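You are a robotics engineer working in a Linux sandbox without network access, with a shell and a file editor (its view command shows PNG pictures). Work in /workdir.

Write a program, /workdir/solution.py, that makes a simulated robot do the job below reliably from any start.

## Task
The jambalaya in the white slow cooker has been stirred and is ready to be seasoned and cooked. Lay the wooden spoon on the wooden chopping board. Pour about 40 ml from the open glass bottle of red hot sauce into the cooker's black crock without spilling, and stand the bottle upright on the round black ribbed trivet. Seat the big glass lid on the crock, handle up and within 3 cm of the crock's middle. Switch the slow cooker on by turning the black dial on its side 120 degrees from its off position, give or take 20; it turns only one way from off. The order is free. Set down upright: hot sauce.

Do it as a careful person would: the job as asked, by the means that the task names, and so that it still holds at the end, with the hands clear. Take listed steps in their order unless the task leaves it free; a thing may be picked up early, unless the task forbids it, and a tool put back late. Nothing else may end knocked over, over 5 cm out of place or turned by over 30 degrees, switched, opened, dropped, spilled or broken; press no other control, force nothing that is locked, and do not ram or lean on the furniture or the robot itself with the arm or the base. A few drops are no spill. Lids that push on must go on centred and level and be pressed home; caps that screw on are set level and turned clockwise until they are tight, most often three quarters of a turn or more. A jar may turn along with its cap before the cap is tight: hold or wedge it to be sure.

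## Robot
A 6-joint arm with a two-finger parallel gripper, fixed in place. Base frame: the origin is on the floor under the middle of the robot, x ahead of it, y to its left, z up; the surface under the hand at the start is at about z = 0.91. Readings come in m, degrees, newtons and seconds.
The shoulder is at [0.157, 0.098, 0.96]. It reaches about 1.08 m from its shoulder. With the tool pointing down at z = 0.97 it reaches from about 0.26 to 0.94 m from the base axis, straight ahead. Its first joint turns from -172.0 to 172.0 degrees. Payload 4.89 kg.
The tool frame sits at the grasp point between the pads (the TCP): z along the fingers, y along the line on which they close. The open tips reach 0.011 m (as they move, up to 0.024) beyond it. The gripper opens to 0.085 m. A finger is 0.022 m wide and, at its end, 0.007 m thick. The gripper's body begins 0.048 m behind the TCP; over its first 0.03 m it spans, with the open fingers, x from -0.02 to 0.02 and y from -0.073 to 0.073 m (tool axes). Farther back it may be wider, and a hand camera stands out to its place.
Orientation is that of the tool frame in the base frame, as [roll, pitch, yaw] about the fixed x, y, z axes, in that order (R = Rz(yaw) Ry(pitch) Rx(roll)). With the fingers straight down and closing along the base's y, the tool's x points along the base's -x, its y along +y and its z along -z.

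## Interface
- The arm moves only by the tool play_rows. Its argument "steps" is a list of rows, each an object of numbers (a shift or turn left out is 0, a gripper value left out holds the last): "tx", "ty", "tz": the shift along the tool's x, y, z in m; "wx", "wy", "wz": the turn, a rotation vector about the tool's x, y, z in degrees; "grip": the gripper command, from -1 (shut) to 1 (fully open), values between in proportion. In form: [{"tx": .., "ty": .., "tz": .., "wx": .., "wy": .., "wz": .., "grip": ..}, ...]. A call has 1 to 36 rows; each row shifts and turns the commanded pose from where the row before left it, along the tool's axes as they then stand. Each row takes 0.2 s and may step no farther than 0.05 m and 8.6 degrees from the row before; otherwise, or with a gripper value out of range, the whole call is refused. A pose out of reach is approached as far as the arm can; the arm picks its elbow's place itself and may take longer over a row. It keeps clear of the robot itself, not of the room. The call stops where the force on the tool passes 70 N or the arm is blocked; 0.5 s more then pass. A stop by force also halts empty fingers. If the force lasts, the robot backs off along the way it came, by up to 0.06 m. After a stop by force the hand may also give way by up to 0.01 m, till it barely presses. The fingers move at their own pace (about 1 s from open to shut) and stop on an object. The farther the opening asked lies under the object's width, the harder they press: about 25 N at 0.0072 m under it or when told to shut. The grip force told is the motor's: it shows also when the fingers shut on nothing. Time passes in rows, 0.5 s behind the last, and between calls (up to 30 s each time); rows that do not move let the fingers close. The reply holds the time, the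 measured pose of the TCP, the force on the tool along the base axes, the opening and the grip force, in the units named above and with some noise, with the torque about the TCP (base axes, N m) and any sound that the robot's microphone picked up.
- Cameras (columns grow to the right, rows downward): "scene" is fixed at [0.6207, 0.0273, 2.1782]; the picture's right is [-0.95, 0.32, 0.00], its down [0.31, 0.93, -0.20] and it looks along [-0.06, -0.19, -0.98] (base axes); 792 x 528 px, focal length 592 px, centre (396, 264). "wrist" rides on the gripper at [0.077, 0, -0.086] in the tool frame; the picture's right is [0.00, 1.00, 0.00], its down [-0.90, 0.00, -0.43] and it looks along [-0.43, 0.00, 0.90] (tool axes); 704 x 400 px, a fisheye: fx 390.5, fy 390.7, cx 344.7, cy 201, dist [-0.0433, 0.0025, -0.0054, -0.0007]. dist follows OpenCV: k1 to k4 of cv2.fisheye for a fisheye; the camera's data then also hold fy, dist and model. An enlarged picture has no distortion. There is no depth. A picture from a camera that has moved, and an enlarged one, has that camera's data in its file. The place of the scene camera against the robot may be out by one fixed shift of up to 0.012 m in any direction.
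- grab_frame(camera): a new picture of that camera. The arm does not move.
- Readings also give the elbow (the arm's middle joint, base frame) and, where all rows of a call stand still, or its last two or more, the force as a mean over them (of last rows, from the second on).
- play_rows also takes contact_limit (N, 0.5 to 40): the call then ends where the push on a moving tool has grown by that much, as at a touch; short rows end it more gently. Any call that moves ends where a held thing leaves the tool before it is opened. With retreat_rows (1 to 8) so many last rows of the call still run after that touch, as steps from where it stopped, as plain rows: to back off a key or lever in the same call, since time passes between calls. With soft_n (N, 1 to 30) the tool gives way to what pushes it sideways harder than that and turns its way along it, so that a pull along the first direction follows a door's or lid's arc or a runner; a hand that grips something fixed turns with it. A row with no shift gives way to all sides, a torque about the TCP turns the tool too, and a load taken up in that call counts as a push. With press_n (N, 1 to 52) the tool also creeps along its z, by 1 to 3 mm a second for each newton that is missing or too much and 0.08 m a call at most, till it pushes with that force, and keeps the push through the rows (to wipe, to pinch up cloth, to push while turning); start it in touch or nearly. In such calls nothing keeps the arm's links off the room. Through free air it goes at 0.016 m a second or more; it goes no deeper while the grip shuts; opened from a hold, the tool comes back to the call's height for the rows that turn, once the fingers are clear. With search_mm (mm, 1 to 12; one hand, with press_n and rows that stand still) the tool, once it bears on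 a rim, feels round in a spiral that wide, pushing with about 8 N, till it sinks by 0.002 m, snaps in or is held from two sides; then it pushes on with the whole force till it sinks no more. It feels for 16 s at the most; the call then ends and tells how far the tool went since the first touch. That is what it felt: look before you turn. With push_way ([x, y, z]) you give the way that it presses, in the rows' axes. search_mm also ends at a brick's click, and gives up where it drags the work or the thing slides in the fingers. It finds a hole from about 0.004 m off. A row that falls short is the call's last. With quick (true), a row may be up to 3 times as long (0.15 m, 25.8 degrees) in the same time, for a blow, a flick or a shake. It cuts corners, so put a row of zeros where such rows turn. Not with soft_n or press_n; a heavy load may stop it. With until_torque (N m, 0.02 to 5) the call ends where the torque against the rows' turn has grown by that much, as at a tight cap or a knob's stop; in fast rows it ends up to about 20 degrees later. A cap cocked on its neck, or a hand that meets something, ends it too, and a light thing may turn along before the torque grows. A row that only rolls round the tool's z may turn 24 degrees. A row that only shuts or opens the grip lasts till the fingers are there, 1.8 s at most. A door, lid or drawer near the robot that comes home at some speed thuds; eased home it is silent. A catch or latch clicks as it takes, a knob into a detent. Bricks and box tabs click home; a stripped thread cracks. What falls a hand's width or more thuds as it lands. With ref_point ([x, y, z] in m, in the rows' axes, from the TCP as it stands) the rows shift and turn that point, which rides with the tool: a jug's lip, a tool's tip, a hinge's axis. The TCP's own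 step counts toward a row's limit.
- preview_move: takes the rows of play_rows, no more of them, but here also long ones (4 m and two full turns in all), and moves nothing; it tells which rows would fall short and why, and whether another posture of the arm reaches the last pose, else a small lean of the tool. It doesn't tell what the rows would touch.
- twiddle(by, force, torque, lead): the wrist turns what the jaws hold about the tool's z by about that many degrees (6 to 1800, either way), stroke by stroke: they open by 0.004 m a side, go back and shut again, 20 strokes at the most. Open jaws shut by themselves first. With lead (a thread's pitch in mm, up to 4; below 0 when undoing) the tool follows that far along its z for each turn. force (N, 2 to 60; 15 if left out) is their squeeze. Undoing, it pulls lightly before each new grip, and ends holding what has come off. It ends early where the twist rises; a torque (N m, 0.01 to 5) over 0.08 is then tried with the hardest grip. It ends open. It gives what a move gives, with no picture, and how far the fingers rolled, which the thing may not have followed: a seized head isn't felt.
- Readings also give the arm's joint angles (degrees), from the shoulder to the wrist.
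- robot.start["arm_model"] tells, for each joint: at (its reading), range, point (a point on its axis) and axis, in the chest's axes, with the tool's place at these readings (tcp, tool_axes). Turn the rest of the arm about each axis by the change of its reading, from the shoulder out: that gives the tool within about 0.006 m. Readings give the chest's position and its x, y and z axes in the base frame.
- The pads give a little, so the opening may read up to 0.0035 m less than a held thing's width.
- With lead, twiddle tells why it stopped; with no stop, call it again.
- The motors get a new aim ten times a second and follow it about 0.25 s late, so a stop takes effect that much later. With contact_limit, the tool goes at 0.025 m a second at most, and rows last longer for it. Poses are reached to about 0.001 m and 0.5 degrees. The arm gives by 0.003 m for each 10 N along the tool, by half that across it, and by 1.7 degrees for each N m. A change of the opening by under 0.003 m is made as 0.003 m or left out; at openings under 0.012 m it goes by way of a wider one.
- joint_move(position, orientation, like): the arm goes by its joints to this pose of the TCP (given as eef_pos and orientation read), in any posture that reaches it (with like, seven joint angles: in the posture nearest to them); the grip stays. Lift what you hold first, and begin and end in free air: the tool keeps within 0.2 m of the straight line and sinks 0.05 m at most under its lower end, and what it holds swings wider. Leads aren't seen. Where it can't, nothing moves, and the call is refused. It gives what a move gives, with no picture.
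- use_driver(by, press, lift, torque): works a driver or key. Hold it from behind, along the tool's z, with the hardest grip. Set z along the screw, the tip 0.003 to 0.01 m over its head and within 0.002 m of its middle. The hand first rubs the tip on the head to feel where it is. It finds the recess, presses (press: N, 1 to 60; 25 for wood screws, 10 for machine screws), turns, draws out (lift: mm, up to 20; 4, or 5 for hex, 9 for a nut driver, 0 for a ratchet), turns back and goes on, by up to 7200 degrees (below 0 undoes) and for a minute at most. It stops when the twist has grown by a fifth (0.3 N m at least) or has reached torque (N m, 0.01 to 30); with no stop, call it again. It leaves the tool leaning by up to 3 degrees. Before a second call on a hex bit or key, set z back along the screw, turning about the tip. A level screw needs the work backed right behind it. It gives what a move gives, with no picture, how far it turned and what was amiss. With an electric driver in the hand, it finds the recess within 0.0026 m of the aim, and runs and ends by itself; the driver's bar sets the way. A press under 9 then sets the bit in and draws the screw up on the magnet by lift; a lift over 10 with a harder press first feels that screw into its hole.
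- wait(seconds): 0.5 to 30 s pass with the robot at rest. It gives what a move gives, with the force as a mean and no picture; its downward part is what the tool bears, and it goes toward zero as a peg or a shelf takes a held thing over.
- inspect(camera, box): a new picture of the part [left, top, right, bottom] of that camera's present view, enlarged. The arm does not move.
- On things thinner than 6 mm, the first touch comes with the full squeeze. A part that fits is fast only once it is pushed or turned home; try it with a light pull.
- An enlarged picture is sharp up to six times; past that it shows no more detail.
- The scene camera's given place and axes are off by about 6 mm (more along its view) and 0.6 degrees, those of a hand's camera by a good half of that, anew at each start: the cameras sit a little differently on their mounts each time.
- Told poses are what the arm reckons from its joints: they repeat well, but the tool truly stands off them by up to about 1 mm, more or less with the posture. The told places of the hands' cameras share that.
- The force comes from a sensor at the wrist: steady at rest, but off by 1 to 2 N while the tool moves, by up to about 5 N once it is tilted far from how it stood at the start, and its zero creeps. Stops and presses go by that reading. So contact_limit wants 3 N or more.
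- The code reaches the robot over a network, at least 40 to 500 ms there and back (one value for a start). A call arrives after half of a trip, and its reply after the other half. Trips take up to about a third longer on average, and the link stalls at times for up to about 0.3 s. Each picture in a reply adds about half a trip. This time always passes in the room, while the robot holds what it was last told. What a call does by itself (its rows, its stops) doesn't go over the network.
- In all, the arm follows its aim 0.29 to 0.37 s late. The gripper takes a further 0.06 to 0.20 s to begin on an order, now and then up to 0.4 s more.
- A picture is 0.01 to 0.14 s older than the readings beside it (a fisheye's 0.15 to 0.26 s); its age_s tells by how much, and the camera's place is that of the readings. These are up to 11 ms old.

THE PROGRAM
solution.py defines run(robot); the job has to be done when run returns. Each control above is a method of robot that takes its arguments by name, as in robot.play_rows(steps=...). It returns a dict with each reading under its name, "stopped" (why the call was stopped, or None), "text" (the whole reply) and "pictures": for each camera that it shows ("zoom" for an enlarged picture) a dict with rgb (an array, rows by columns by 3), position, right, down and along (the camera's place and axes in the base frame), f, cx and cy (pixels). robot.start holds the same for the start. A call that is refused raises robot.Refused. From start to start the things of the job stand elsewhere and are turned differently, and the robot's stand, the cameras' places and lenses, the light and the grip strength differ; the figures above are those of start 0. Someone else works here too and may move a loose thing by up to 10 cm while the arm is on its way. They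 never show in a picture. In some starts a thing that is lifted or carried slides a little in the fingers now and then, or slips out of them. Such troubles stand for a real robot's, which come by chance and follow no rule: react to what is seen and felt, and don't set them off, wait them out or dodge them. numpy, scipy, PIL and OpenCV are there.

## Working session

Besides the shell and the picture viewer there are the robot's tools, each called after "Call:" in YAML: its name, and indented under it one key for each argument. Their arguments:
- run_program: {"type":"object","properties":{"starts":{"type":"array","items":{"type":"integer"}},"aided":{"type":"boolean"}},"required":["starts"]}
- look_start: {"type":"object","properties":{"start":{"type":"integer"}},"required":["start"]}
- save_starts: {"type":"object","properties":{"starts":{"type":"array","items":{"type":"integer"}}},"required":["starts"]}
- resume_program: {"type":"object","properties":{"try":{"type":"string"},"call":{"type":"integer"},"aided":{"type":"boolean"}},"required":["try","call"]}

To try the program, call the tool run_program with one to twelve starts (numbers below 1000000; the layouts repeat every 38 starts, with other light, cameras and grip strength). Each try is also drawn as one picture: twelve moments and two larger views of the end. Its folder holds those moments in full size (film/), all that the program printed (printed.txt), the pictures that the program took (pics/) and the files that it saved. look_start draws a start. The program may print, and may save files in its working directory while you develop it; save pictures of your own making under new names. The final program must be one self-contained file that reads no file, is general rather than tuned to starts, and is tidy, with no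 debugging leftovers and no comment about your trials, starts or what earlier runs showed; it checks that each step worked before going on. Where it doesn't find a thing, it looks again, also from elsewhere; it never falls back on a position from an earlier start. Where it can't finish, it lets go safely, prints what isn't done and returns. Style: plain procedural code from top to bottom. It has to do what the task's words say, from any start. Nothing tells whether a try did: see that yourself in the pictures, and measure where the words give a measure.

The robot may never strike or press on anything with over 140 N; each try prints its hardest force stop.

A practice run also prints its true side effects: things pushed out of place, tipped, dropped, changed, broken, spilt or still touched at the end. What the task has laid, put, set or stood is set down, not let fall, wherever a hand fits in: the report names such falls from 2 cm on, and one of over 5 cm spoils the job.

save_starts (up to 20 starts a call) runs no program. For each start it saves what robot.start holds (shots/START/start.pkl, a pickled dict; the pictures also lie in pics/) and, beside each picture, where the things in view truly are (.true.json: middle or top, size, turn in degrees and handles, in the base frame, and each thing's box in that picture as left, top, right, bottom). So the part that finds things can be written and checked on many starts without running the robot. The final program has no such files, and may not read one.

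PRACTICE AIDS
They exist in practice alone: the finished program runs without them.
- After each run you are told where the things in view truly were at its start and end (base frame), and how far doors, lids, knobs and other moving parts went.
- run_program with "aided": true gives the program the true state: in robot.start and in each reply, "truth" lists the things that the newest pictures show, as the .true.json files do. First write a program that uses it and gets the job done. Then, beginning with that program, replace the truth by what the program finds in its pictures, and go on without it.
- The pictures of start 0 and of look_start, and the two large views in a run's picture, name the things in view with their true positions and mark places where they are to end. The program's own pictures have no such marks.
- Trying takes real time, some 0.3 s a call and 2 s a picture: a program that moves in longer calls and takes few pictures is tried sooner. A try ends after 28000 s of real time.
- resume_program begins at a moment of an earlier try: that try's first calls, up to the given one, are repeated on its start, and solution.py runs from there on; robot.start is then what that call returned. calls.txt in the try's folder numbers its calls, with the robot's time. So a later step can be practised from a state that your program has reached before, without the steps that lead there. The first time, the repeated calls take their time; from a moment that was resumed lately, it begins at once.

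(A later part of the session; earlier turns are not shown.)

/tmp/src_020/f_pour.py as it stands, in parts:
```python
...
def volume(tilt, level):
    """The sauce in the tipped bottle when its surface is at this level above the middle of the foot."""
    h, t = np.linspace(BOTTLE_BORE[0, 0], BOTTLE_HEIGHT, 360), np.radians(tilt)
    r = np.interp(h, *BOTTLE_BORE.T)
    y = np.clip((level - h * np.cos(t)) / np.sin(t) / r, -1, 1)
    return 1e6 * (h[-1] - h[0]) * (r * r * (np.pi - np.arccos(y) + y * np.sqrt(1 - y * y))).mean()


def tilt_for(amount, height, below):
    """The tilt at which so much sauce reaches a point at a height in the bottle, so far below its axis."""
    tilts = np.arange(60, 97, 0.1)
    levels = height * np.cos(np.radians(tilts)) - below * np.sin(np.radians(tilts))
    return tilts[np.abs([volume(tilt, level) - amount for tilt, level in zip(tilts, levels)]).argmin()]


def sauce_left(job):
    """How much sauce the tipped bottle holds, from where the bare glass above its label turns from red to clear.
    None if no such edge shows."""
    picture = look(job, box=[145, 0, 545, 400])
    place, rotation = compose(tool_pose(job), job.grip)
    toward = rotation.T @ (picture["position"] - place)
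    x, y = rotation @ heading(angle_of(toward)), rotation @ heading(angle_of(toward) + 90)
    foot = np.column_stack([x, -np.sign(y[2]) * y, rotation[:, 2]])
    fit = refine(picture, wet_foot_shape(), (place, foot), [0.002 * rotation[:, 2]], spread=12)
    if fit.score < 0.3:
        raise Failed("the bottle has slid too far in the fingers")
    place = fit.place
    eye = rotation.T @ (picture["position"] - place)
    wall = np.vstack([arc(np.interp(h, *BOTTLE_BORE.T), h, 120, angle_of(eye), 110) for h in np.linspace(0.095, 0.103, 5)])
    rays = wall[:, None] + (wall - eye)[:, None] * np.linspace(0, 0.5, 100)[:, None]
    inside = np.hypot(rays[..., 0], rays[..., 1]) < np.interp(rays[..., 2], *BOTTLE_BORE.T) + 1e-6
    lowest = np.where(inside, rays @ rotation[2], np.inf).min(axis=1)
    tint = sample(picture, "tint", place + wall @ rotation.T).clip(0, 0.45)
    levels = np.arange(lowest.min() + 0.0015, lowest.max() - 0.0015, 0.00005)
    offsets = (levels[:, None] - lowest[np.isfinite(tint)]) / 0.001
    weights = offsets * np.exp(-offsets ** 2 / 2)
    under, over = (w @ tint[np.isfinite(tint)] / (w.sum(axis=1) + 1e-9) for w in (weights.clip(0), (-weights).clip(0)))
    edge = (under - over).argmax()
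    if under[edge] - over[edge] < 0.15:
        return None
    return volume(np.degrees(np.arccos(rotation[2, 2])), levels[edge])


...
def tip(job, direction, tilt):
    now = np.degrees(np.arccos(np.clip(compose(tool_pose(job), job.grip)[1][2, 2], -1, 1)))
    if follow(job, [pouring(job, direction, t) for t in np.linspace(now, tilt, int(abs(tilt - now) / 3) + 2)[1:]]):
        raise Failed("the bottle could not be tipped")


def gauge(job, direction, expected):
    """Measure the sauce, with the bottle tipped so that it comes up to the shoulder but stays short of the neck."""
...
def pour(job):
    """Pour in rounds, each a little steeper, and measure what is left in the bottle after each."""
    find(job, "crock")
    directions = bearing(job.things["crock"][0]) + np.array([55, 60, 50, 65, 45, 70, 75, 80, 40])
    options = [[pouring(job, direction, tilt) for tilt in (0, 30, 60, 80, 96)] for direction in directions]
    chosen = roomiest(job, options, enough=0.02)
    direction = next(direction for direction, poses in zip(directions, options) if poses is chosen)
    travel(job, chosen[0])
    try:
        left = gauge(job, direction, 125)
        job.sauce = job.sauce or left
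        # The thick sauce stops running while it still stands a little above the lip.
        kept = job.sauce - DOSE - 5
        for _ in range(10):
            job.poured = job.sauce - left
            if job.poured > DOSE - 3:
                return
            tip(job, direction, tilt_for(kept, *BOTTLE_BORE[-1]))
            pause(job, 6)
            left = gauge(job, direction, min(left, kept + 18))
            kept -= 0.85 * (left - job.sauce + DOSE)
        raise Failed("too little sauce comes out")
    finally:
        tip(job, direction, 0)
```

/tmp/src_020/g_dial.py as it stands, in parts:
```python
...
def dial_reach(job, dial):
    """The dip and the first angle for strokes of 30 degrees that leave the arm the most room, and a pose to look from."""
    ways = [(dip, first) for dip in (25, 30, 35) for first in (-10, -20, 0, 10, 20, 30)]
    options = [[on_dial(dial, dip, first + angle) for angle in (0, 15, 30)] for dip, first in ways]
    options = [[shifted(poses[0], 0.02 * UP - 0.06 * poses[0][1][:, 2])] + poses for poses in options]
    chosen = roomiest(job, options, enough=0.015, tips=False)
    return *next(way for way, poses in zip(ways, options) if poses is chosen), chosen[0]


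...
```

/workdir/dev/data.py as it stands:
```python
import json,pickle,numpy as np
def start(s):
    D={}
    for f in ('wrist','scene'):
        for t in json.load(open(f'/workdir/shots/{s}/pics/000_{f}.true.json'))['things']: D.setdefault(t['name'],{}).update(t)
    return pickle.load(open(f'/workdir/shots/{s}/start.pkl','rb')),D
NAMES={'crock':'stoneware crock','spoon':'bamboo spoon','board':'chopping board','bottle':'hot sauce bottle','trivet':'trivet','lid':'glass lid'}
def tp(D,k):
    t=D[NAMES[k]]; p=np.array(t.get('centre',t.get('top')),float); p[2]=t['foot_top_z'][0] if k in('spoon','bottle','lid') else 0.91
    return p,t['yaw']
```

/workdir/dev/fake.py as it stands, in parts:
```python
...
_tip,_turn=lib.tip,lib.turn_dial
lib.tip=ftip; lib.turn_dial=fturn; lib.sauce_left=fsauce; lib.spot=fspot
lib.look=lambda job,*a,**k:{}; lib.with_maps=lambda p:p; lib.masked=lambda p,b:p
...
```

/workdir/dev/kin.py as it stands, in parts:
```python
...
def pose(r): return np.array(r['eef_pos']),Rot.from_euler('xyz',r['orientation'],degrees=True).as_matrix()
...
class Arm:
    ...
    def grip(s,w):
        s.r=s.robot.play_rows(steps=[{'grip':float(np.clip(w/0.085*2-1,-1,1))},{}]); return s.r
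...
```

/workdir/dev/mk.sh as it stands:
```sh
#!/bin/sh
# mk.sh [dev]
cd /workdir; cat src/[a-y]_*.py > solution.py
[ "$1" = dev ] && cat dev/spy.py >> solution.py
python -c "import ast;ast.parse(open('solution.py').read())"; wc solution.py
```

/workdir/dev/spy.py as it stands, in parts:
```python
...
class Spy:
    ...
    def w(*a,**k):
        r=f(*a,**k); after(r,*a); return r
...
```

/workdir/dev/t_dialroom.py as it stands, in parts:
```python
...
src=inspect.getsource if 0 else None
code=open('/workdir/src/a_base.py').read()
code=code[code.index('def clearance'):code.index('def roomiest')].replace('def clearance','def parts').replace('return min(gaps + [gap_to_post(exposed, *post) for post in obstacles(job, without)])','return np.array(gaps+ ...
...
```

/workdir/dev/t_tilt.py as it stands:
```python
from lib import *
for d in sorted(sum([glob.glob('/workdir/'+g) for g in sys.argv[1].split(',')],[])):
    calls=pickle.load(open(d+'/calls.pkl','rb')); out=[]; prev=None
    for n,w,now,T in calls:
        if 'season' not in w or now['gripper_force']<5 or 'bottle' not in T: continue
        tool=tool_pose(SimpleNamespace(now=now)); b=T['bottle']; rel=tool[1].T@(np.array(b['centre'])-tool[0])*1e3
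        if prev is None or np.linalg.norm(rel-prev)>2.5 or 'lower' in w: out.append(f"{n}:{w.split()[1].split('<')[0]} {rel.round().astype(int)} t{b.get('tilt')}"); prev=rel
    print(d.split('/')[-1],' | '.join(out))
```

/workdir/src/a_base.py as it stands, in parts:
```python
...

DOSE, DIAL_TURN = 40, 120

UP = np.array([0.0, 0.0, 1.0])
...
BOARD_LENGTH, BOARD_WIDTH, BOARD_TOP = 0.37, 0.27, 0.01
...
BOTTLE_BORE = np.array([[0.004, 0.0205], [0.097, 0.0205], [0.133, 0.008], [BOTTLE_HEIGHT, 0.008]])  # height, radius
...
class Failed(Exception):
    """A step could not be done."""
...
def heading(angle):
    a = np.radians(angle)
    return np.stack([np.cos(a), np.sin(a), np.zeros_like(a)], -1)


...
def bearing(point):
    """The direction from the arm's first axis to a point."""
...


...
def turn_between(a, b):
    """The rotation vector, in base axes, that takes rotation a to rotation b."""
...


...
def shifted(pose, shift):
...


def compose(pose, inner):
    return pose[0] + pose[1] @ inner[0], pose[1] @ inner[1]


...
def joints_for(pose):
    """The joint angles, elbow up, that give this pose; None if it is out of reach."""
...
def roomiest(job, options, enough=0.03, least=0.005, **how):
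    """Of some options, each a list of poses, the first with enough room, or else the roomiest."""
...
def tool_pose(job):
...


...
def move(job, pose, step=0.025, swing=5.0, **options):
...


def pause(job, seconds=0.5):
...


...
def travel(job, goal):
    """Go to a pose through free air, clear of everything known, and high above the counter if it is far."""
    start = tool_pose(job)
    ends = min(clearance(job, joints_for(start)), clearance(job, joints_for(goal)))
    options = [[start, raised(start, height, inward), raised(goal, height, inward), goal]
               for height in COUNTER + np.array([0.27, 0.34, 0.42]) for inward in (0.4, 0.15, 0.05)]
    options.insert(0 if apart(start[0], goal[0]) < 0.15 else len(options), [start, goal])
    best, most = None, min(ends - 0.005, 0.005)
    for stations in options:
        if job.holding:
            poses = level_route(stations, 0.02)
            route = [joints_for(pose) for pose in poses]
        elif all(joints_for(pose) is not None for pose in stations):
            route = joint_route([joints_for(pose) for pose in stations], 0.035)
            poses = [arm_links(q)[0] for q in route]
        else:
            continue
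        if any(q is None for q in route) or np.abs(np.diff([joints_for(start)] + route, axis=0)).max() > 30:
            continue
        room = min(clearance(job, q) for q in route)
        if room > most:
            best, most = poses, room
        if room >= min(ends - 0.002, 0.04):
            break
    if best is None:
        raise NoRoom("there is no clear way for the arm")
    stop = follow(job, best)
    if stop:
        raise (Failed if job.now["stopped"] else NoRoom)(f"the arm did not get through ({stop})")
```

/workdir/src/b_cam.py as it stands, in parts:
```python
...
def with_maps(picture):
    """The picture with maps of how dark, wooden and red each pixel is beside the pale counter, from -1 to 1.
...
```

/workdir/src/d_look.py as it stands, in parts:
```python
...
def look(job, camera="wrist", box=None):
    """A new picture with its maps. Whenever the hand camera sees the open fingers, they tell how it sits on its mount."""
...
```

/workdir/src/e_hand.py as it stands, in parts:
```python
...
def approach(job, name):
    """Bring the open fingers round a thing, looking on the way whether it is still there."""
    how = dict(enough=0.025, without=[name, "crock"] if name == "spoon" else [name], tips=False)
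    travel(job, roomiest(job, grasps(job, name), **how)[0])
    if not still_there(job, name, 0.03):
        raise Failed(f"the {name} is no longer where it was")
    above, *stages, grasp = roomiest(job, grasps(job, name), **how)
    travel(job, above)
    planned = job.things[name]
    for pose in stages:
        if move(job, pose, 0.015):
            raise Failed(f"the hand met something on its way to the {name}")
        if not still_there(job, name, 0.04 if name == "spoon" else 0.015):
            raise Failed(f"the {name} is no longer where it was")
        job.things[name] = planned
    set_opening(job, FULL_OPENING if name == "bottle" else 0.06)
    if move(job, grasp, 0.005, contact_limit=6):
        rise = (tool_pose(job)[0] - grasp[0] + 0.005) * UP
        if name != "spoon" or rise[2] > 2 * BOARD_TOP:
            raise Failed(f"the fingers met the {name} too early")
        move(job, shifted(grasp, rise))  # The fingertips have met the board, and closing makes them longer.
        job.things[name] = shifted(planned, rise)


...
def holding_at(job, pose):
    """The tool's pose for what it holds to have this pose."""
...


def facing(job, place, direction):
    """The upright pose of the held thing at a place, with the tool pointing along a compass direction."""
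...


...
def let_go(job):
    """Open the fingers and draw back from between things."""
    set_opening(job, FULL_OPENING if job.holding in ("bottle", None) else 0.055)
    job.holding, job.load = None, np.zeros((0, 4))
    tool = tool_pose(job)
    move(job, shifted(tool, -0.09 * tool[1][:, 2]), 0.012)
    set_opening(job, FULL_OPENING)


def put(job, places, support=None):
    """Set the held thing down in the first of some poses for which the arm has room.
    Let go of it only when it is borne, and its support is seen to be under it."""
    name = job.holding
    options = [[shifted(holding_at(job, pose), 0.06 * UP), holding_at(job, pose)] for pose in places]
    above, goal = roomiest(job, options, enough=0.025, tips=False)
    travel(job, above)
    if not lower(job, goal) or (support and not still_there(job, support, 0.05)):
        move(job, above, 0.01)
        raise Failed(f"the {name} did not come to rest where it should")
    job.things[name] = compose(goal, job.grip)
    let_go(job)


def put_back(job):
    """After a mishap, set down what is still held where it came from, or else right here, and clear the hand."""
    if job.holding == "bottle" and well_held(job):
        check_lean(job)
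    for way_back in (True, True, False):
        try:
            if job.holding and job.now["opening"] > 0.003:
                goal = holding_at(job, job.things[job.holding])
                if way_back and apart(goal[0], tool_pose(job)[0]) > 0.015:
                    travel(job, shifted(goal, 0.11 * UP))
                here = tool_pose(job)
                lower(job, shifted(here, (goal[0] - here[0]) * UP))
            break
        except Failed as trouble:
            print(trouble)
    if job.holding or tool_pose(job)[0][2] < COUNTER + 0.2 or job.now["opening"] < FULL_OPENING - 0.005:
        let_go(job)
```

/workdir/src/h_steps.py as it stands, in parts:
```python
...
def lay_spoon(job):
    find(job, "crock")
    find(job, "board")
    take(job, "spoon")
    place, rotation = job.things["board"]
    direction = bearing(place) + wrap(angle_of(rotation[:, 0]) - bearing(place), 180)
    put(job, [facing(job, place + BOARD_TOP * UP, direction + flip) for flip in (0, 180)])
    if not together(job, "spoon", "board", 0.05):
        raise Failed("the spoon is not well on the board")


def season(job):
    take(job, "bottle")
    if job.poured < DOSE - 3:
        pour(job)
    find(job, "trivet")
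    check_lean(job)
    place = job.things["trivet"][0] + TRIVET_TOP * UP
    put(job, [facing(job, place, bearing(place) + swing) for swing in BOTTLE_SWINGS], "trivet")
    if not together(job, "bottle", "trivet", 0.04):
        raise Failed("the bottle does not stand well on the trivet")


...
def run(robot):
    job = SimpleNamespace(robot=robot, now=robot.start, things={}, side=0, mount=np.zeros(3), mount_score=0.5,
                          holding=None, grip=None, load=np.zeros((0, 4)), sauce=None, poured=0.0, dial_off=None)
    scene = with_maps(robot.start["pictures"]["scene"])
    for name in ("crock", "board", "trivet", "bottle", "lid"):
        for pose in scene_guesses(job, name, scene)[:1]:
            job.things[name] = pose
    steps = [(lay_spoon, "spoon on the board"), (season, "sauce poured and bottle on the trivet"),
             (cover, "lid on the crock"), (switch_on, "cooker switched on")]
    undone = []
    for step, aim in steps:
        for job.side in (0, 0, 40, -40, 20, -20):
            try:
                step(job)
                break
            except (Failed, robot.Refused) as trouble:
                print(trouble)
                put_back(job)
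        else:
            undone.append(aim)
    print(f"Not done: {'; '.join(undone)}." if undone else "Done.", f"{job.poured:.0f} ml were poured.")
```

```bash
cd /workdir/dev; cat > t_tip.py <<'E'
from lib import *
import re
for d in sorted(sum([glob.glob('/workdir/'+g) for g in sys.argv[1].split(',')],[])):
    calls=pickle.load(open(d+'/calls.pkl','rb')); log=pickle.load(open(d+'/log.pkl','rb'))
    st=[x[5] for x in log if x[0].startswith('sauce_left')][-1]; grip=st['grip']
    txt=open(d+'/printed.txt').read(); tips=[float(x) for x in re.findall(r'tip (\d+\.\d)',txt) if float(x)>83.5]
    sauce=[(int(a),float(b)) for a,b in re.findall(r'(\d+) sauce (\d+\.\d)',txt)]
    out=[]
    ps=[(n,now,T) for n,w,now,T in calls if w.startswith('wait pour')]
    for k,((n,now,T),t) in enumerate(zip(ps,tips)):
        R=compose(tool_pose(SimpleNamespace(now=now)),grip)[1]; m=np.degrees(np.arccos(R[2,2]))
        nxt=ps[k+1][0] if k+1<len(ps) else 999
        left=[v for c,v in sauce if n<c<nxt][-1]
        kept=volume(m,0.183*np.cos(np.radians(m))-0.008*np.sin(np.radians(m)))
        out.append('%.1f (%+.2f) kept %.0f left %.0f +%.1f'%(t,m-t,kept,left,left-kept))
    print(d.split('/')[-1],'%.0f'%st['sauce'],' | '.join(out))
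E
python t_tip.py 'runs/019*,runs/020*,runs/021*'
```

```text
019_start11 128 85.3 (-0.23) kept 86 left 108 +22.8 | 86.9 (-0.11) kept 68 left 93 +24.7 | 87.3 (-0.34) kept 66 left 90 +23.6
019_start12 104 87.6 (+0.20) kept 58 left 84 +26.3 | 89.3 (-0.03) kept 43 left 65 +22.3
019_start13 112 86.9 (+0.26) kept 64 left 88 +24.3 | 88.2 (-0.11) kept 55 left 77 +22.6 | 88.7 (-0.15) kept 50 left 70 +19.6
019_start14 103 87.7 (-0.21) kept 61 left 82 +21.4 | 89.3 (-0.10) kept 44 left 67 +23.4 | 89.7 (-0.26) kept 41 left 65 +23.4
019_start15 130 85.1 (+0.25) kept 83 left 104 +21.5 | 86.3 (-0.17) kept 75 left 96 +21.9 | 86.9 (-0.23) kept 69 left 92 +23.2
019_start16 98 88.3 (+0.47) kept 48 left 67 +18.8 | 89.0 (-0.05) kept 46 left 68 +21.7 | 89.9 (-0.18) kept 39 left 56 +17.5
020_start15 130 85.2 (+0.17) kept 82 left 102 +19.7 | 86.2 (-0.37) kept 78 left 96 +18.6 | 86.7 (-0.24) kept 71 left 92 +21.1
020_start19 112 86.8 (-0.00) kept 68 left 95 +27.4 | 88.8 (-0.08) kept 48 left 78 +30.0 | 89.3 (+0.00) kept 43 left 69 +26.1
020_start20 110 87.1 (-0.02) kept 65 left 92 +26.8 | 89.0 (-0.03) kept 46 left 70 +23.9
020_start21 111 87.0 (-0.30) kept 69 left 92 +23.1 | 88.7 (-0.24) kept 51 left 68 +17.4
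020_start23 96 88.5 (+0.20) kept 49 left 67 +18.4 | 89.4 (-0.19) kept 44 left 59 +15.3 | 89.7 (-0.22) kept 41 left 59 +18.2 | 90.0 (-0.01) kept 36 left 53 +16.5
020_start24 119 86.2 (+0.04) kept 74 left 102 +29.0 | 88.1 (-0.11) kept 56 left 86 +29.9 | 88.6 (-0.08) kept 50 left 80 +30.1
020_start25 132 84.9 (-0.15) kept 89 left 110 +21.1 | 86.3 (+0.28) kept 70 left 94 +24.2
020_start35 127 85.4 (-0.48) kept 87 left 106 +19.3 | 86.9 (-0.18) kept 69 left 88 +19.7
021_start20 108 87.2 (-0.00) kept 64 left 90 +26.5 | 89.1 (-0.61) kept 51 left 75 +24.4 | 89.7 (-0.32) kept 42 left 64 +21.8
021_start26 134 84.7 (-0.07) kept 90 left 113 +23.2 | 86.3 (+0.27) kept 70 left 97 +27.1 | 86.6 (+0.18) kept 68 left 95 +26.6
021_start27 103 87.8 (-0.01) kept 58 left 80 +22.7 | 89.3 (-0.08) kept 44 left 65 +21.7
021_start28 137 84.4 (-0.06) kept 93 left 119 +26.2 | 86.3 (+0.16) kept 71 left 102 +30.6 | 86.7 (-0.32) kept 72 left 102 +29.5 | 87.1 (-0.06) kept 65 left 97 +31.4
021_start29 99 88.2 (-0.07) kept 54 left 72 +18.1 | 89.4 (-0.02) kept 42 left 61 +18.9
021_start30 93 88.7 (+0.23) kept 46 left 64 +18.1 | 89.7 (-0.23) kept 41 left 57 +16.0 | 90.1 (-0.24) kept 37 left 57 +19.7 | 90.5 (-0.16) kept 33 left 48 +14.9
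```

```bash
cd /workdir && python - <<'E'
def sub(f,a,b):
    s=open(f).read(); assert s.count(a)==1,(f,a,s.count(a)); open(f,'w').write(s.replace(a,b))
sub('src/f_pour.py','''def sauce_left(job):''','''def bottle_tilt(job):
    return np.degrees(np.arccos(np.clip(compose(tool_pose(job), job.grip)[1][2, 2], -1, 1)))


def sauce_left(job):''')
sub('src/f_pour.py','volume(np.degrees(np.arccos(rotation[2, 2])), levels[edge])','volume(bottle_tilt(job), levels[edge])')
sub('src/f_pour.py','''    now = np.degrees(np.arccos(np.clip(compose(tool_pose(job), job.grip)[1][2, 2], -1, 1)))
''','''    now = bottle_tilt(job)
''')
s=open('src/f_pour.py').read()
a=s.index("        # The thick sauce"); b=s.index('''        raise Failed("too little''')
s=s[:a]+'''        # The thick sauce stops running while it stands above the lip, so the first round gives about half the dose.
        tilt = tilt_for(job.sauce - DOSE - 5, *BOTTLE_BORE[-1])
        for _ in range(10):
            job.poured = job.sauce - left
            if job.poured > DOSE - DOSE_SLACK:
                return
            tip(job, direction, tilt)
            pause(job, 6)
            tilt, before = bottle_tilt(job), left
            left = gauge(job, direction, max(before - DOSE / 2, job.sauce - DOSE))
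            if left > before + 6:
                raise Failed("the sauce's level does not make sense")
            tilt += (left - job.sauce + DOSE) / ML_PER_DEGREE
'''+s[b:]
open('src/f_pour.py','w').write(s)
sub('src/a_base.py','DOSE, DIAL_TURN = 40, 120','DOSE, DOSE_SLACK, ML_PER_DEGREE = 40, 4, 12\nDIAL_TURN = 120')
sub('src/h_steps.py','job.poured < DOSE - 3','job.poured <= DOSE - DOSE_SLACK')
sub('dev/fake.py',"lib.tip=ftip;","lib.check_lean=lambda job:None; lib.tip=ftip;")
open('dev/spy.py','a').write('''_lean=check_lean
def check_lean(job):
    g=job.grip; m=bottle_tilt(job); _lean(job); print('   lean %.1f'%turn_between(g[1],job.grip[1])[1],'true %.0f'%(SPY.T.get('bottle',{}).get('tilt',np.nan)-m))
''')
E
dev/mk.sh dev; cd dev; python fake.py 0 0 2>&1 | grep -v "^      rows" | tr '\n' ' '; python fake.py 0.1 1 2>&1 | grep -v "^      rows"
```

```text
 1221  7457 59516 solution.py
0  Done. 38 ml were poured. 1  Done. 37 ml were poured. 2  Done. 37 ml were poured. 3  Done. 37 ml were poured. 4  Done. 38 ml were poured. 5  Done. 38 ml were poured. 6  Done. 38 ml were poured. 7  Done. 38 ml were poured. 8  Done. 38 ml were poured. 9  Done. 38 ml were poured. 10  Done. 38 ml were poured. 11  Done. 36 ml were poured. 12  Done. 38 ml were poured. 13  Done. 37 ml were poured. 14  Done. 38 ml were poured. 15  Done. 37 ml were poured. 16  Done. 38 ml were poured. 17  Done. 38 ml were poured. 18  Done. 38 ml were poured. 19  Done. 38 ml were poured. 20  Done. 37 ml were poured. 21  Done. 37 ml were poured. 22  Done. 38 ml were poured. 23  Done. 38 ml were poured. 24  Done. 38 ml were poured. 25  Done. 38 ml were poured. 26  Done. 38 ml were poured. 27  Done. 38 ml were poured. 28  Done. 38 ml were poured. 29  Done. 38 ml were poured. 30  Done. 38 ml were poured. 31  Done.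 38 ml were poured. 32  Done. 37 ml were poured. 33  Done. 38 ml were poured. 34  Done. 38 ml were poured. 35  Done. 38 ml were poured. 36  Done. 38 ml were poured. 37  Done. 38 ml were poured. 0 trivet at [ 0.49 -0.14] Done. 37 ml were poured.
1 lid at [0.49 0.1 ] Done. 38 ml were poured.
2 board at [ 0.5  -0.73] Done. 38 ml were poured.
3 trivet at [ 0.5  -0.17] Done. 38 ml were poured.
4 board at [ 0.52 -0.74] Done. 38 ml were poured.
5 lid at [0.54 0.14] Done. 38 ml were poured.
6 board at [ 0.5  -0.79] Done. 38 ml were poured.
7 bottle at [ 0.38 -0.49] Done. 38 ml were poured.
8 lid at [0.4  0.18] Done. 37 ml were poured.
9 board at [ 0.55 -0.66] Done. 38 ml were poured.
10 trivet at [ 0.47 -0.36] Done. 38 ml were poured.
11 bottle at [ 0.54 -0.43] Done. 37 ml were poured.
12 lid at [0.52 0.17] Done. 38 ml were poured.
13 lid at [0.49 0.05] Done. 38 ml were poured.
14 board at [ 0.55 -0.72] Done. 38 ml were poured.
15 trivet at [ 0.48 -0.22] Done. 37 ml were poured.
16 lid at [0.49 0.28] Done. 38 ml were poured.
17 board at [ 0.49 -0.5 ] Done. 37 ml were poured.
18 bottle at [ 0.43 -0.43] Done. 38 ml were poured.
19 board at [ 0.55 -0.54] Done. 38 ml were poured.
20 trivet at [ 0.49 -0.18] Done. 38 ml were poured.
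21 lid at [0.43 0.25] Done. 38 ml were poured.
22 board at [ 0.83 -0.12] Done. 37 ml were poured.
23 board at [ 0.53 -0.7 ] Done. 38 ml were poured.
24 lid at [0.58 0.21] Done. 38 ml were poured.
25 lid at [0.49 0.15] Done. 38 ml were poured.
26 trivet at [ 0.36 -0.25] Done. 37 ml were poured.
27 board at [ 0.46 -0.79]     UNREACHABLE in ['follow', 'move', 'let_go', 'put', 'lay_spoon']
    UNREACHABLE in ['set_opening', 'let_go', 'put', 'lay_spoon', 'run']
the spoon was not found
    UNREACHABLE in ['set_opening', 'let_go', 'put_back', 'run', '<module>']
    UNREACHABLE in ['follow', 'move', 'let_go', 'put_back', 'run']
    UNREACHABLE in ['set_opening', 'let_go', 'put_back', 'run', '<module>']
the crock was not found
    UNREACHABLE in ['set_opening', 'let_go', 'put_back', 'run', '<module>']
    UNREACHABLE in ['follow', 'move', 'let_go', 'put_back', 'run']
    UNREACHABLE in ['set_opening', 'let_go', 'put_back', 'run', '<module>']
the crock was not found
    UNREACHABLE in ['set_opening', 'let_go', 'put_back', 'run', '<module>']
    UNREACHABLE in ['follow', 'move', 'let_go', 'put_back', 'run']
    UNREACHABLE in ['set_opening', 'let_go', 'put_back', 'run', '<module>']
the crock was not found
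    UNREACHABLE in ['set_opening', 'let_go', 'put_back', 'run', '<module>']
    UNREACHABLE in ['follow', 'move', 'let_go', 'put_back', 'run']
    UNREACHABLE in ['set_opening', 'let_go', 'put_back', 'run', '<module>']
the crock was not found
    UNREACHABLE in ['set_opening', 'let_go', 'put_back', 'run', '<module>']
    UNREACHABLE in ['follow', 'move', 'let_go', 'put_back', 'run']
    UNREACHABLE in ['set_opening', 'let_go', 'put_back', 'run', '<module>']
the crock was not found
    UNREACHABLE in ['set_opening', 'let_go', 'put_back', 'run', '<module>']
    UNREACHABLE in ['follow', 'move', 'let_go', 'put_back', 'run']
    UNREACHABLE in ['set_opening', 'let_go', 'put_back', 'run', '<module>']
the bottle was not found
    UNREACHABLE in ['set_opening', 'let_go', 'put_back', 'run', '<module>']
    UNREACHABLE in ['follow', 'move', 'let_go', 'put_back', 'run']
    UNREACHABLE in ['set_opening', 'let_go', 'put_back', 'run', '<module>']
the bottle was not found
    UNREACHABLE in ['set_opening', 'let_go', 'put_back', 'run', '<module>']
    UNREACHABLE in ['follow', 'move', 'let_go', 'put_back', 'run']
    UNREACHABLE in ['set_opening', 'let_go', 'put_back', 'run', '<module>']
the bottle was not found
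the bottle was not found
the bottle was not found
the bottle was not found
the crock was not found
the crock was not found
the crock was not found
the crock was not found
the crock was not found
the crock was not found
the crock was not found
the crock was not found
the crock was not found
the crock was not found
the crock was not found
the crock was not found
Not done: spoon on the board; sauce poured and bottle on the trivet; lid on the crock; cooker switched on. 0 ml were poured.
28 board at [ 0.54 -0.6 ] Done. 38 ml were poured.
29 board at [ 0.5 -0.5] Done. 38 ml were poured.
30 board at [ 0.41 -0.78] Done. 37 ml were poured.
31 trivet at [ 0.56 -0.23] Done. 38 ml were poured.
32 lid at [0.56 0.08] Done. 38 ml were poured.
33 trivet at [ 0.39 -0.17] Done. 38 ml were poured.
34 lid at [0.49 0.13] Done. 38 ml were poured.
35 lid at [ 0.47 -0.06] Done. 38 ml were poured.
36 board at [ 0.53 -0.5 ] Done. 38 ml were poured.
37 lid at [0.43 0.27] Done. 37 ml were poured.
```

```bash
cd /workdir && python - <<'E'
def sub(f,a,b):
    s=open(f).read(); assert s.count(a)==1,(f,a,s.count(a)); open(f,'w').write(s.replace(a,b))
sub('src/a_base.py','''def compose(pose, inner):''','''def drawn_back(pose, distance):
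    return shifted(pose, -distance * pose[1][:, 2])


def compose(pose, inner):''')
sub('src/e_hand.py','''    tool = tool_pose(job)
    move(job, shifted(tool, -0.09 * tool[1][:, 2]), 0.012)
''','''    move(job, drawn_back(tool_pose(job), 0.09), 0.012)
''')
sub('src/e_hand.py','''    options = [[shifted(holding_at(job, pose), 0.06 * UP), holding_at(job, pose)] for pose in places]
    above, goal = roomiest(job, options, enough=0.025, tips=False)
''','''    goals = [holding_at(job, pose) for pose in places]
    options = [[shifted(goal, 0.06 * UP), goal, drawn_back(goal, 0.09)] for goal in goals]
    above, goal, _ = roomiest(job, options, enough=0.025, tips=False)
''')
sub('src/g_dial.py','''[[shifted(poses[0], 0.02 * UP - 0.06 * poses[0][1][:, 2])] + poses''','''[[shifted(drawn_back(poses[0], 0.06), 0.02 * UP)] + poses''')
sub('src/h_steps.py','''    put(job, [facing(job, place + BOARD_TOP * UP, direction + flip) for flip in (0, 180)])
''','''    put(job, [facing(job, place + BOARD_TOP * UP - nearer * heading(bearing(place)), direction + flip)
              for nearer in (0, 0.025) for flip in (0, 180)])
''')
E
dev/mk.sh dev; cd dev; for k in 1 2 3; do python fake.py 0.1 $k > /tmp/f$k.txt 2>&1 & [ $k = 2 ] && wait; done; wait; cat /tmp/f[123].txt | grep -v "^      rows" | grep -v "^[0-9]* [a-z]* at .* Done" | head -60; cat /tmp/f[123].txt | grep "^      rows" | sort -k4 -n | head
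```

```text
 1226  7474 59684 solution.py
      rows 695 room 0.010 ('tip<ftip<pour<season', array([ -48.,   35.,   58.,   -5.,   24., -102.])) 2.4s
      rows 696 room 0.010 ('tip<ftip<gauge<pour', array([ -48.,   35.,   58.,   -3.,   24., -102.])) 2.1s
      rows 696 room 0.010 ('tip<ftip<pour<season', array([ -48.,   35.,   58.,   -4.,   24., -102.])) 1.8s
      rows 699 room 0.010 ('tip<ftip<gauge<pour', array([ -45.,   43.,   45.,   -9.,   22., -102.])) 1.6s
      rows 700 room 0.010 ('tip<ftip<pour<season', array([-48.,  44.,  43.,  -7.,  38., -99.])) 2.0s
      rows 701 room 0.010 ('tip<ftip<gauge<pour', array([ -48.,   35.,   58.,   -3.,   24., -102.])) 2.2s
      rows 702 room 0.010 ('tip<ftip<pour<season', array([ -48.,   35.,   58.,   -4.,   24., -102.])) 2.1s
      rows 702 room 0.010 ('tip<ftip<pour<season', array([ -48.,   35.,   58.,   -4.,   24., -102.])) 2.6s
      rows 703 room 0.010 ('tip<ftip<gauge<pour', array([ -51.,   36.,   57.,   -5.,   18., -104.])) 1.9s
      rows 703 room 0.010 ('tip<ftip<pour<season', array([ -48.,   35.,   58.,   -4.,   24., -102.])) 2.0s
```

```bash
cd /workdir && python - <<'E'
def sub(f,a,b):
    s=open(f).read(); assert s.count(a)==1,(f,a,s.count(a)); open(f,'w').write(s.replace(a,b))
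sub('src/h_steps.py','scene = with_maps(robot.start["pictures"]["scene"])','scene = look(job, "scene")')
E
dev/mk.sh dev
```

```text
 1226  7475 59659 solution.py
```

Call:
resume_program:
  try: "020_start20"
  call: 28
  aided: true

```text
start 20: the program ran to its end; ended at 484 s after 193 calls; force stops 0; side effects: none; picture: runs/022_start20/film.png
truly, at the start (base frame, m): bamboo spoon middle [0.78, -0.25, 1.113], turned 165.0 degrees; chopping board top [0.5, -0.64, 0.92], turned -93.0 degrees; hot sauce bottle middle [0.484, -0.384, 1.001], turned 56.0 degrees; stoneware crock middle [0.8, -0.25, 1.043], turned 161.0 degrees; trivet top [0.44, -0.098, 0.928], turned 168.0 degrees; glass lid middle [0.457, 0.239, 0.949], turned -15.0 degrees; crock rim top [0.8, -0.25, 1.097], turned -90.0 degrees; heat dial middle [0.843, -0.124, 0.978], turned to 0.0 degrees (shut 0.0, open 180.0); trivet middle [0.44, -0.098, 0.919], turned 168.0 degrees
truly, at the end (base frame, m): bamboo spoon middle [0.506, -0.622, 0.925], turned 89.0 degrees; chopping board top [0.5, -0.64, 0.92], turned -93.0 degrees; hot sauce bottle middle [0.437, -0.096, 1.019], turned 91.0 degrees; stoneware crock middle [0.8, -0.25, 1.043], turned 161.0 degrees; trivet top [0.44, -0.098, 0.928], turned 168.0 degrees; glass lid middle [0.802, -0.249, 1.136], turned -18.0 degrees; heat dial middle [0.843, -0.124, 0.978], turned to 119.8 degrees (shut 0.0, open 180.0); slow cooker middle [0.8, -0.25, 0.998], turned 161.0 degrees
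truly, parts that move: heat dial turns from 0 (shut) to 180 (open) degrees: 0 at the start, 0 to 125 on the way, 119.8 at the end; top island drawer unit drawer slides from 0 (shut) to 475 (open) mm: 0 at the start, 0 to 0 on the way, 0 at the end; kitchen timer's dial turns from 0 (shut) to 355 (open) degrees: 0 at the start, 0 to 0 on the way, 0 at the end; second island drawer unit drawer slides from 0 (shut) to 475 (open) mm: 0 at the start, 0 to 0 on the way, 0 at the end
 37.1 mount [ 1.1   -3.798 -6.   ] 0.69
87 spot crock (hold bottle) off 0.001 0.72 0.72 0.61 seen 0.96 err along 0.6 side 1.6 yaw -2.4
      tip 63.5
92 sauce 109.6 tilt 63.6 true tilt 63
      tip 70.8
96 sauce 110.0 tilt 70.9 true tilt 71
      tip 87.1
      tip 75.8
102 sauce 97.4 tilt 75.9 true tilt 76
      tip 89.2
      tip 78.1
108 sauce 74.7 tilt 78.2 true tilt 78
      tip 89.5
      tip 79.4
114 sauce 71.6 tilt 79.6 true tilt 79
      tip 0.0
118 spot trivet (hold bottle) off 0.012 0.71 0.70 0.69 seen 1.00 err along 5.0 side 2.1
   lean 3.8 true 6
   .. call 121 lower<put<season tcp [ 0.438 -0.096  1.014] stopped in row 16: the force on the tool changed by as much as was ask [1.7, -0.7, -1.3] 0.0444
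124 spot trivet (hold bottle) off 0.012 0.50 0.49 0.30 seen 0.50 err along 16.4 side 1.9
   !! call 124 t=339.5 play_rows set_opening<let_go<put<season bottle MOVED [ 0.444 -0.089  1.021] -> [ 0.437 -0.096  1.019] yaw 91.0 91.0 tilt 0 held True False tcp [ 0.438 -0.096  1.014] [ 0.438 -0.096  1.014] dist 0.011 0.011
127 put t= 343.3
130 spot bottle (hold None) off 0.007 0.82 0.05 0.04 seen 1.00 err along -1.3 side 0.7
130 spot trivet (hold None) off 0.015 0.70 0.70 0.16 seen 1.00 err along 1.6 side 1.7
133 spot crock (hold None) off 0.001 0.78 0.78 0.78 seen 0.99 err along -0.8 side 1.5 yaw 0.2
136 spot lid (hold None) off 0.018 0.43 0.24 0.19 seen 1.00 err along -4.6 side 8.1
   handle 148 true 165.0
139 spot lid (hold None) off 0.007 0.58 0.18 0.17 seen 0.92 err along -4.8 side 0.6
143 spot lid (hold None) off 0.0 0.52 0.18 0.17 seen 0.92 err along -4.3 side 0.7
146 spot lid (hold None) off 0.004 0.50 0.21 0.21 seen 0.92 err along -1.2 side -1.2
150 took lid width 0.0121 force 37.9 mount [ 1.1   -3.798 -6.   ] 0.69
   .. call 152 lower<put<cover tcp [ 0.798 -0.249  1.169] stopped in row 17: the force on the tool changed by as much as was ask [-3.8, -0.4, -5.1] 0.0121
155 spot crock (hold lid) off 0.028 0.40 0.39 0.39 seen 0.29 err along -28.8 side 1.5 yaw 37.7
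158 put t= 411.6
161 spot crock (hold None) off 0.002 0.64 0.64 0.28 seen 0.98 err along 1.4 side 1.0 yaw 3.0
161 spot lid (hold None) off 0.006 0.99 0.17 0.12 seen 1.00 err along 2.2 side 1.1
164 spot crock (hold None) off 0.001 0.67 0.66 0.27 seen 0.98 err along 1.3 side 1.9 yaw -2.8
      dial reach (30, 0)
   pointer -6.0 true 0.0
      dial reach (35, 10)
   .. call 178 heard click
   .. call 186 heard click
      dial reach (35, 10)
   pointer 122.0 true 119.8
Done. 38 ml were poured.
```

```bash
cd /workdir && head -42 runs/022_start20/printed.txt | cut -c1-220; cd dev; python t_tilt.py 'runs/022*'; python - <<'E'
import pickle
calls=pickle.load(open('/workdir/runs/022_start20/calls.pkl','rb'))
for n,w,now,T in calls[114:128]:
    l=T['bottle']; print(n,w,now['eef_pos'],now['orientation'],'|',l['centre'],l.get('tilt'))
E
```

```text
6 spot crock (hold None) off 0.011 0.80 0.80 0.80 seen 0.97 err along 0.6 side 1.7 yaw -3.0
9 spot board (hold None) off 0.011 0.66 0.33 0.32 seen 0.88 err along 7.1 side 1.0 yaw 3.5
12 spot spoon (hold None) off None 0.21 0.19 0.17 seen 1.00 err along -189.5 side 279.0 yaw -49.0
17 spot spoon (hold None) off 0.017 0.77 0.54 0.47 seen 1.00 err along -3.9 side 5.0 yaw -1.2
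20 spot spoon (hold None) off 0.008 0.63 0.52 0.49 seen 0.98 err along 0.5 side -8.2 yaw -0.6
24 spot spoon (hold None) off 0.001 0.64 0.53 0.46 seen 0.85 err along 0.7 side -8.4 yaw -0.7
27 spot spoon (hold None) off 0.081 0.57 0.57 0.51 seen 0.65 err along 79.7 side -0.7 yaw 7.2
the spoon is no longer where it was
33 spot crock (hold None) off 0.0 0.80 0.80 0.80 seen 0.98 err along 0.2 side 1.5 yaw -2.7
36 spot board (hold None) off 0.013 0.64 0.34 0.32 seen 0.88 err along -3.3 side 9.3 yaw 2.2
39 spot spoon (hold None) off 0.075 0.71 0.52 0.43 seen 0.92 err along 0.1 side -7.9 yaw -0.8
42 spot spoon (hold None) off 0.007 0.69 0.51 0.48 seen 1.00 err along -2.9 side -3.0 yaw -0.9
45 spot spoon (hold None) off 0.011 0.65 0.54 0.49 seen 0.95 err along 10.1 side -1.1 yaw 0.2
49 spot spoon (hold None) off 0.012 0.64 0.54 0.44 seen 0.85 err along 0.9 side -8.9 yaw -0.5
52 spot spoon (hold None) off 0.01 0.64 0.53 0.53 seen 0.68 err along 5.4 side -8.8 yaw -1.4
   .. call 53 approach<take<lay_spoon tcp [ 0.491 -0.609  0.94 ] stopped in row 10: the force on the tool changed by as much as was ask [0.6, -0.7, 0.8] 0.0601
57 took spoon width 0.0255 force 31.6 mount [ 1.1   -3.798 -6.   ] 0.69
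   .. call 58 lower<put<lay_spoon tcp [ 0.506 -0.612  0.946] stopped in row 17: the force on the tool changed by as much as was ask [0.2, 0.0, 1.6] 0.0255
62 put t= 198.5
65 spot spoon (hold None) off 0.015 0.72 0.52 0.51 seen 1.00 err along -7.5 side -3.8 yaw -1.2
65 spot board (hold None) off 0.015 0.61 0.60 0.35 seen 0.78 err along 7.6 side -0.5 yaw 3.7
70 spot bottle (hold None) off 0.029 0.85 0.24 0.10 seen 1.00 err along -1.1 side 0.9
73 spot bottle (hold None) off 0.001 0.77 0.35 0.35 seen 1.00 err along -1.2 side 0.7
77 spot bottle (hold None) off 0.002 0.76 0.40 0.36 seen 1.00 err along 0.5 side 0.7
80 spot bottle (hold None) off 0.0 0.67 0.55 0.42 seen 0.85 err along -1.2 side 0.7
84 took bottle width 0.0449 force 37.1 mount [ 1.1   -3.798 -6.   ] 0.69
87 spot crock (hold bottle) off 0.001 0.72 0.72 0.61 seen 0.96 err along 0.6 side 1.6 yaw -2.4
      tip 63.5
92 sauce 109.6 tilt 63.6 true tilt 63
      tip 70.8
96 sauce 110.0 tilt 70.9 true tilt 71
      tip 87.1
      tip 75.8
102 sauce 97.4 tilt 75.9 true tilt 76
      tip 89.2
      tip 78.1
108 sauce 74.7 tilt 78.2 true tilt 78
      tip 89.5
      tip 79.4
114 sauce 71.6 tilt 79.6 true tilt 79
      tip 0.0
118 spot trivet (hold bottle) off 0.012 0.71 0.70 0.69 seen 1.00 err along 5.0 side 2.1
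022_start20 82:set_opening [-11   0   2] t0 | 120:travel [-10   0   4] t6 | 121:lower [-10   0   5] t6
114 play_rows tip<pour<season [0.782, -0.2385, 1.2997] [179.7, 60.3, -128.8] | [0.787, -0.232, 1.307] 5
115 play_rows travel<find<season [0.3327, -0.3598, 1.1211] [-179.8, 30.1, -165.3] | [0.342, -0.357, 1.123] 36
116 wait find<season [0.3327, -0.3598, 1.1212] [-179.8, 30.1, -165.3] | [0.342, -0.357, 1.123] 36
117 grab_frame find<season [0.3327, -0.3598, 1.1212] [-179.8, 30.1, -165.3] | [0.342, -0.357, 1.123] 36
118 wait check_lean<check_lean<season [0.3327, -0.3598, 1.1212] [-179.8, 30.1, -165.3] | [0.342, -0.357, 1.123] 36
119 grab_frame check_lean<check_lean<season [0.3327, -0.3598, 1.1212] [-179.8, 30.1, -165.3] | [0.342, -0.357, 1.123] 36
120 play_rows travel<put<season [0.4365, -0.0951, 1.0703] [-179.8, 63.7, -133.6] | [0.442, -0.089, 1.077] 6
121 play_rows lower<put<season [0.438, -0.0957, 1.0142] [-179.9, 63.8, -133.6] | [0.444, -0.089, 1.021] 6
122 wait still_there<put<season [0.438, -0.0957, 1.0142] [-179.9, 63.8, -133.6] | [0.444, -0.089, 1.021] 6
123 grab_frame still_there<put<season [0.438, -0.0957, 1.0142] [-179.9, 63.8, -133.6] | [0.444, -0.089, 1.021] 6
124 play_rows set_opening<let_go<put<season [0.4381, -0.0961, 1.0142] [179.6, 63.9, -133.8] | [0.437, -0.096, 1.019] 0
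125 play_rows let_go<put<season [0.3823, -0.1546, 1.0541] [179.6, 63.9, -133.8] | [0.437, -0.096, 1.019] 0
126 play_rows set_opening<let_go<put<season [0.3824, -0.1545, 1.054] [179.6, 63.9, -133.8] | [0.437, -0.096, 1.019] 0
127 play_rows travel<find<together<season [0.3728, -0.2495, 1.1852] [179.8, 22.5, -113.6] | [0.437, -0.096, 1.019] 0
```

```bash
cd /workdir && python - <<'E'
def sub(f,a,b):
    s=open(f).read(); assert s.count(a)==1,(f,a,s.count(a)); open(f,'w').write(s.replace(a,b))
sub('src/e_hand.py','0.04 if name == "spoon" else 0.015','0.1 if name == "spoon" else 0.015')
sub('src/e_hand.py','        except Failed as trouble:','        except (Failed, job.robot.Refused) as trouble:')
sub('src/a_base.py','''            route = [joints_for(pose) for pose in poses]
''','''            route = [joints_for(pose) for pose in poses]
''')
E
dev/mk.sh; awk 'length>120{print FILENAME":"FNR": "length": "$0}' src/*.py; python - <<'E'
import ast,re,collections
s=open('/workdir/solution.py').read(); t=ast.parse(s)
names=collections.Counter(n.id for n in ast.walk(t) if isinstance(n,ast.Name) and isinstance(n.ctx,ast.Load))
for n in t.body:
    if isinstance(n,(ast.FunctionDef,ast.ClassDef)) and not names[n.name]: print('unused',n.name)
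    if isinstance(n,ast.Assign):
        for x in ast.walk(n.targets[0]):
            if isinstance(x,ast.Name) and not names[x.id]: print('unused',x.id)
for f in ast.walk(t):
    if isinstance(f,ast.FunctionDef):
        st={n.id for n in ast.walk(f) if isinstance(n,ast.Name) and isinstance(n.ctx,ast.Store)}|{a.arg for a in f.args.args}
        ld={n.id for n in ast.walk(f) if isinstance(n,ast.Name) and isinstance(n.ctx,ast.Load)}
        if st-ld-{'_'}: print(f.name,st-ld-{'_'})
        g={n.name for n in t.body if isinstance(n,ast.FunctionDef)}
        if st&g: print('shadows',f.name,st&g)
E
```

```text
 1148  7132 54546 solution.py
src/b_cam.py:32: 123:                       balls_along(wrist1 - 0.025 * side, wrist2, 0.052), balls_along(wrist2 - 0.025 * link, wrist3, 0.052),
src/b_cam.py:45: 127:     return {**picture, "maps": {name: np.where(hidden, np.float32("nan"), values) for name, values in picture["maps"].items()}}
src/b_cam.py:60: 121:     maps["red"][ndimage.binary_erosion(ndimage.binary_fill_holes(maps["red"] > 0))] = 1  # A label's print counts as red.
src/c_shapes.py:57: 122:     return [(0.45, "wood", *sides([[a, BOARD_WIDTH / 2 - 0.004, BOARD_TOP] for a in x], gaps)), (0.1, "wood", face, None),
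src/c_shapes.py:97: 121:     return [(1.0, "dark", np.vstack([arch + 0.003 * way for way in (spokes, -spokes, heading(90), heading(-90))]), None)]
src/c_shapes.py:103: 121:             (0.35, "shade", *rim(0.025, 0.003, [0.005, 0.012], 24, 0, 250)), (0.15, "dark", arc(0.012, 0.015, 10), None)]
src/c_shapes.py:154: 122:         places, rotations = pose[0] + moves[:, :3], Rotation.from_rotvec(moves[:, 3:], degrees=True).as_matrix() @ pose[1]
src/c_shapes.py:165: 123:     """The lid may ride on the crock's rim, raised and tilted. Only a bright ring counts: the bare crock has faint ones."""
src/d_look.py:15: 122:     """A new picture with its maps. Whenever the hand camera sees the open fingers, they tell how it sits on its mount."""
src/d_look.py:52: 127:     """A pose, well above the counter, from which the hand camera sees a thing at a place; past the bottle, if that is held."""
src/e_hand.py:8: 128:         return np.vstack([balls_along([-0.14, 0, 0], [0.05, 0, 0], 0.016, 16), balls_along([0.07, 0, 0], [0.125, 0, 0], 0.033)])
src/e_hand.py:11: 121:     return np.vstack([np.column_stack([arc(LID_RADIUS - 0.003, 0.004, 48), np.full(48, 0.007)]), [[0, 0, 0.036, 0.036]]])
src/f_pour.py:37: 123:     wall = np.vstack([arc(np.interp(h, *BOTTLE_BORE.T), h, 120, angle_of(eye), 110) for h in np.linspace(0.095, 0.103, 5)])
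src/g_dial.py:30: 124:                 options.append([(target - distance * pointing(direction, slope)[:, 2] - rotation @ CAMERA_PLACE, rotation)])
src/g_dial.py:44: 123:     line = np.stack([arc(radius, 0.0185 - 0.2 * radius, len(angles), 179, 360) for radius in np.linspace(0.007, 0.018, 8)])
src/g_dial.py:61: 122:     """The dip and the first angle for strokes of 30 degrees that leave the arm the most room, and a pose to look from."""
unused run
shadows arm_links {'across'}
shadows travel {'ends'}
shadows search {'facing'}
```

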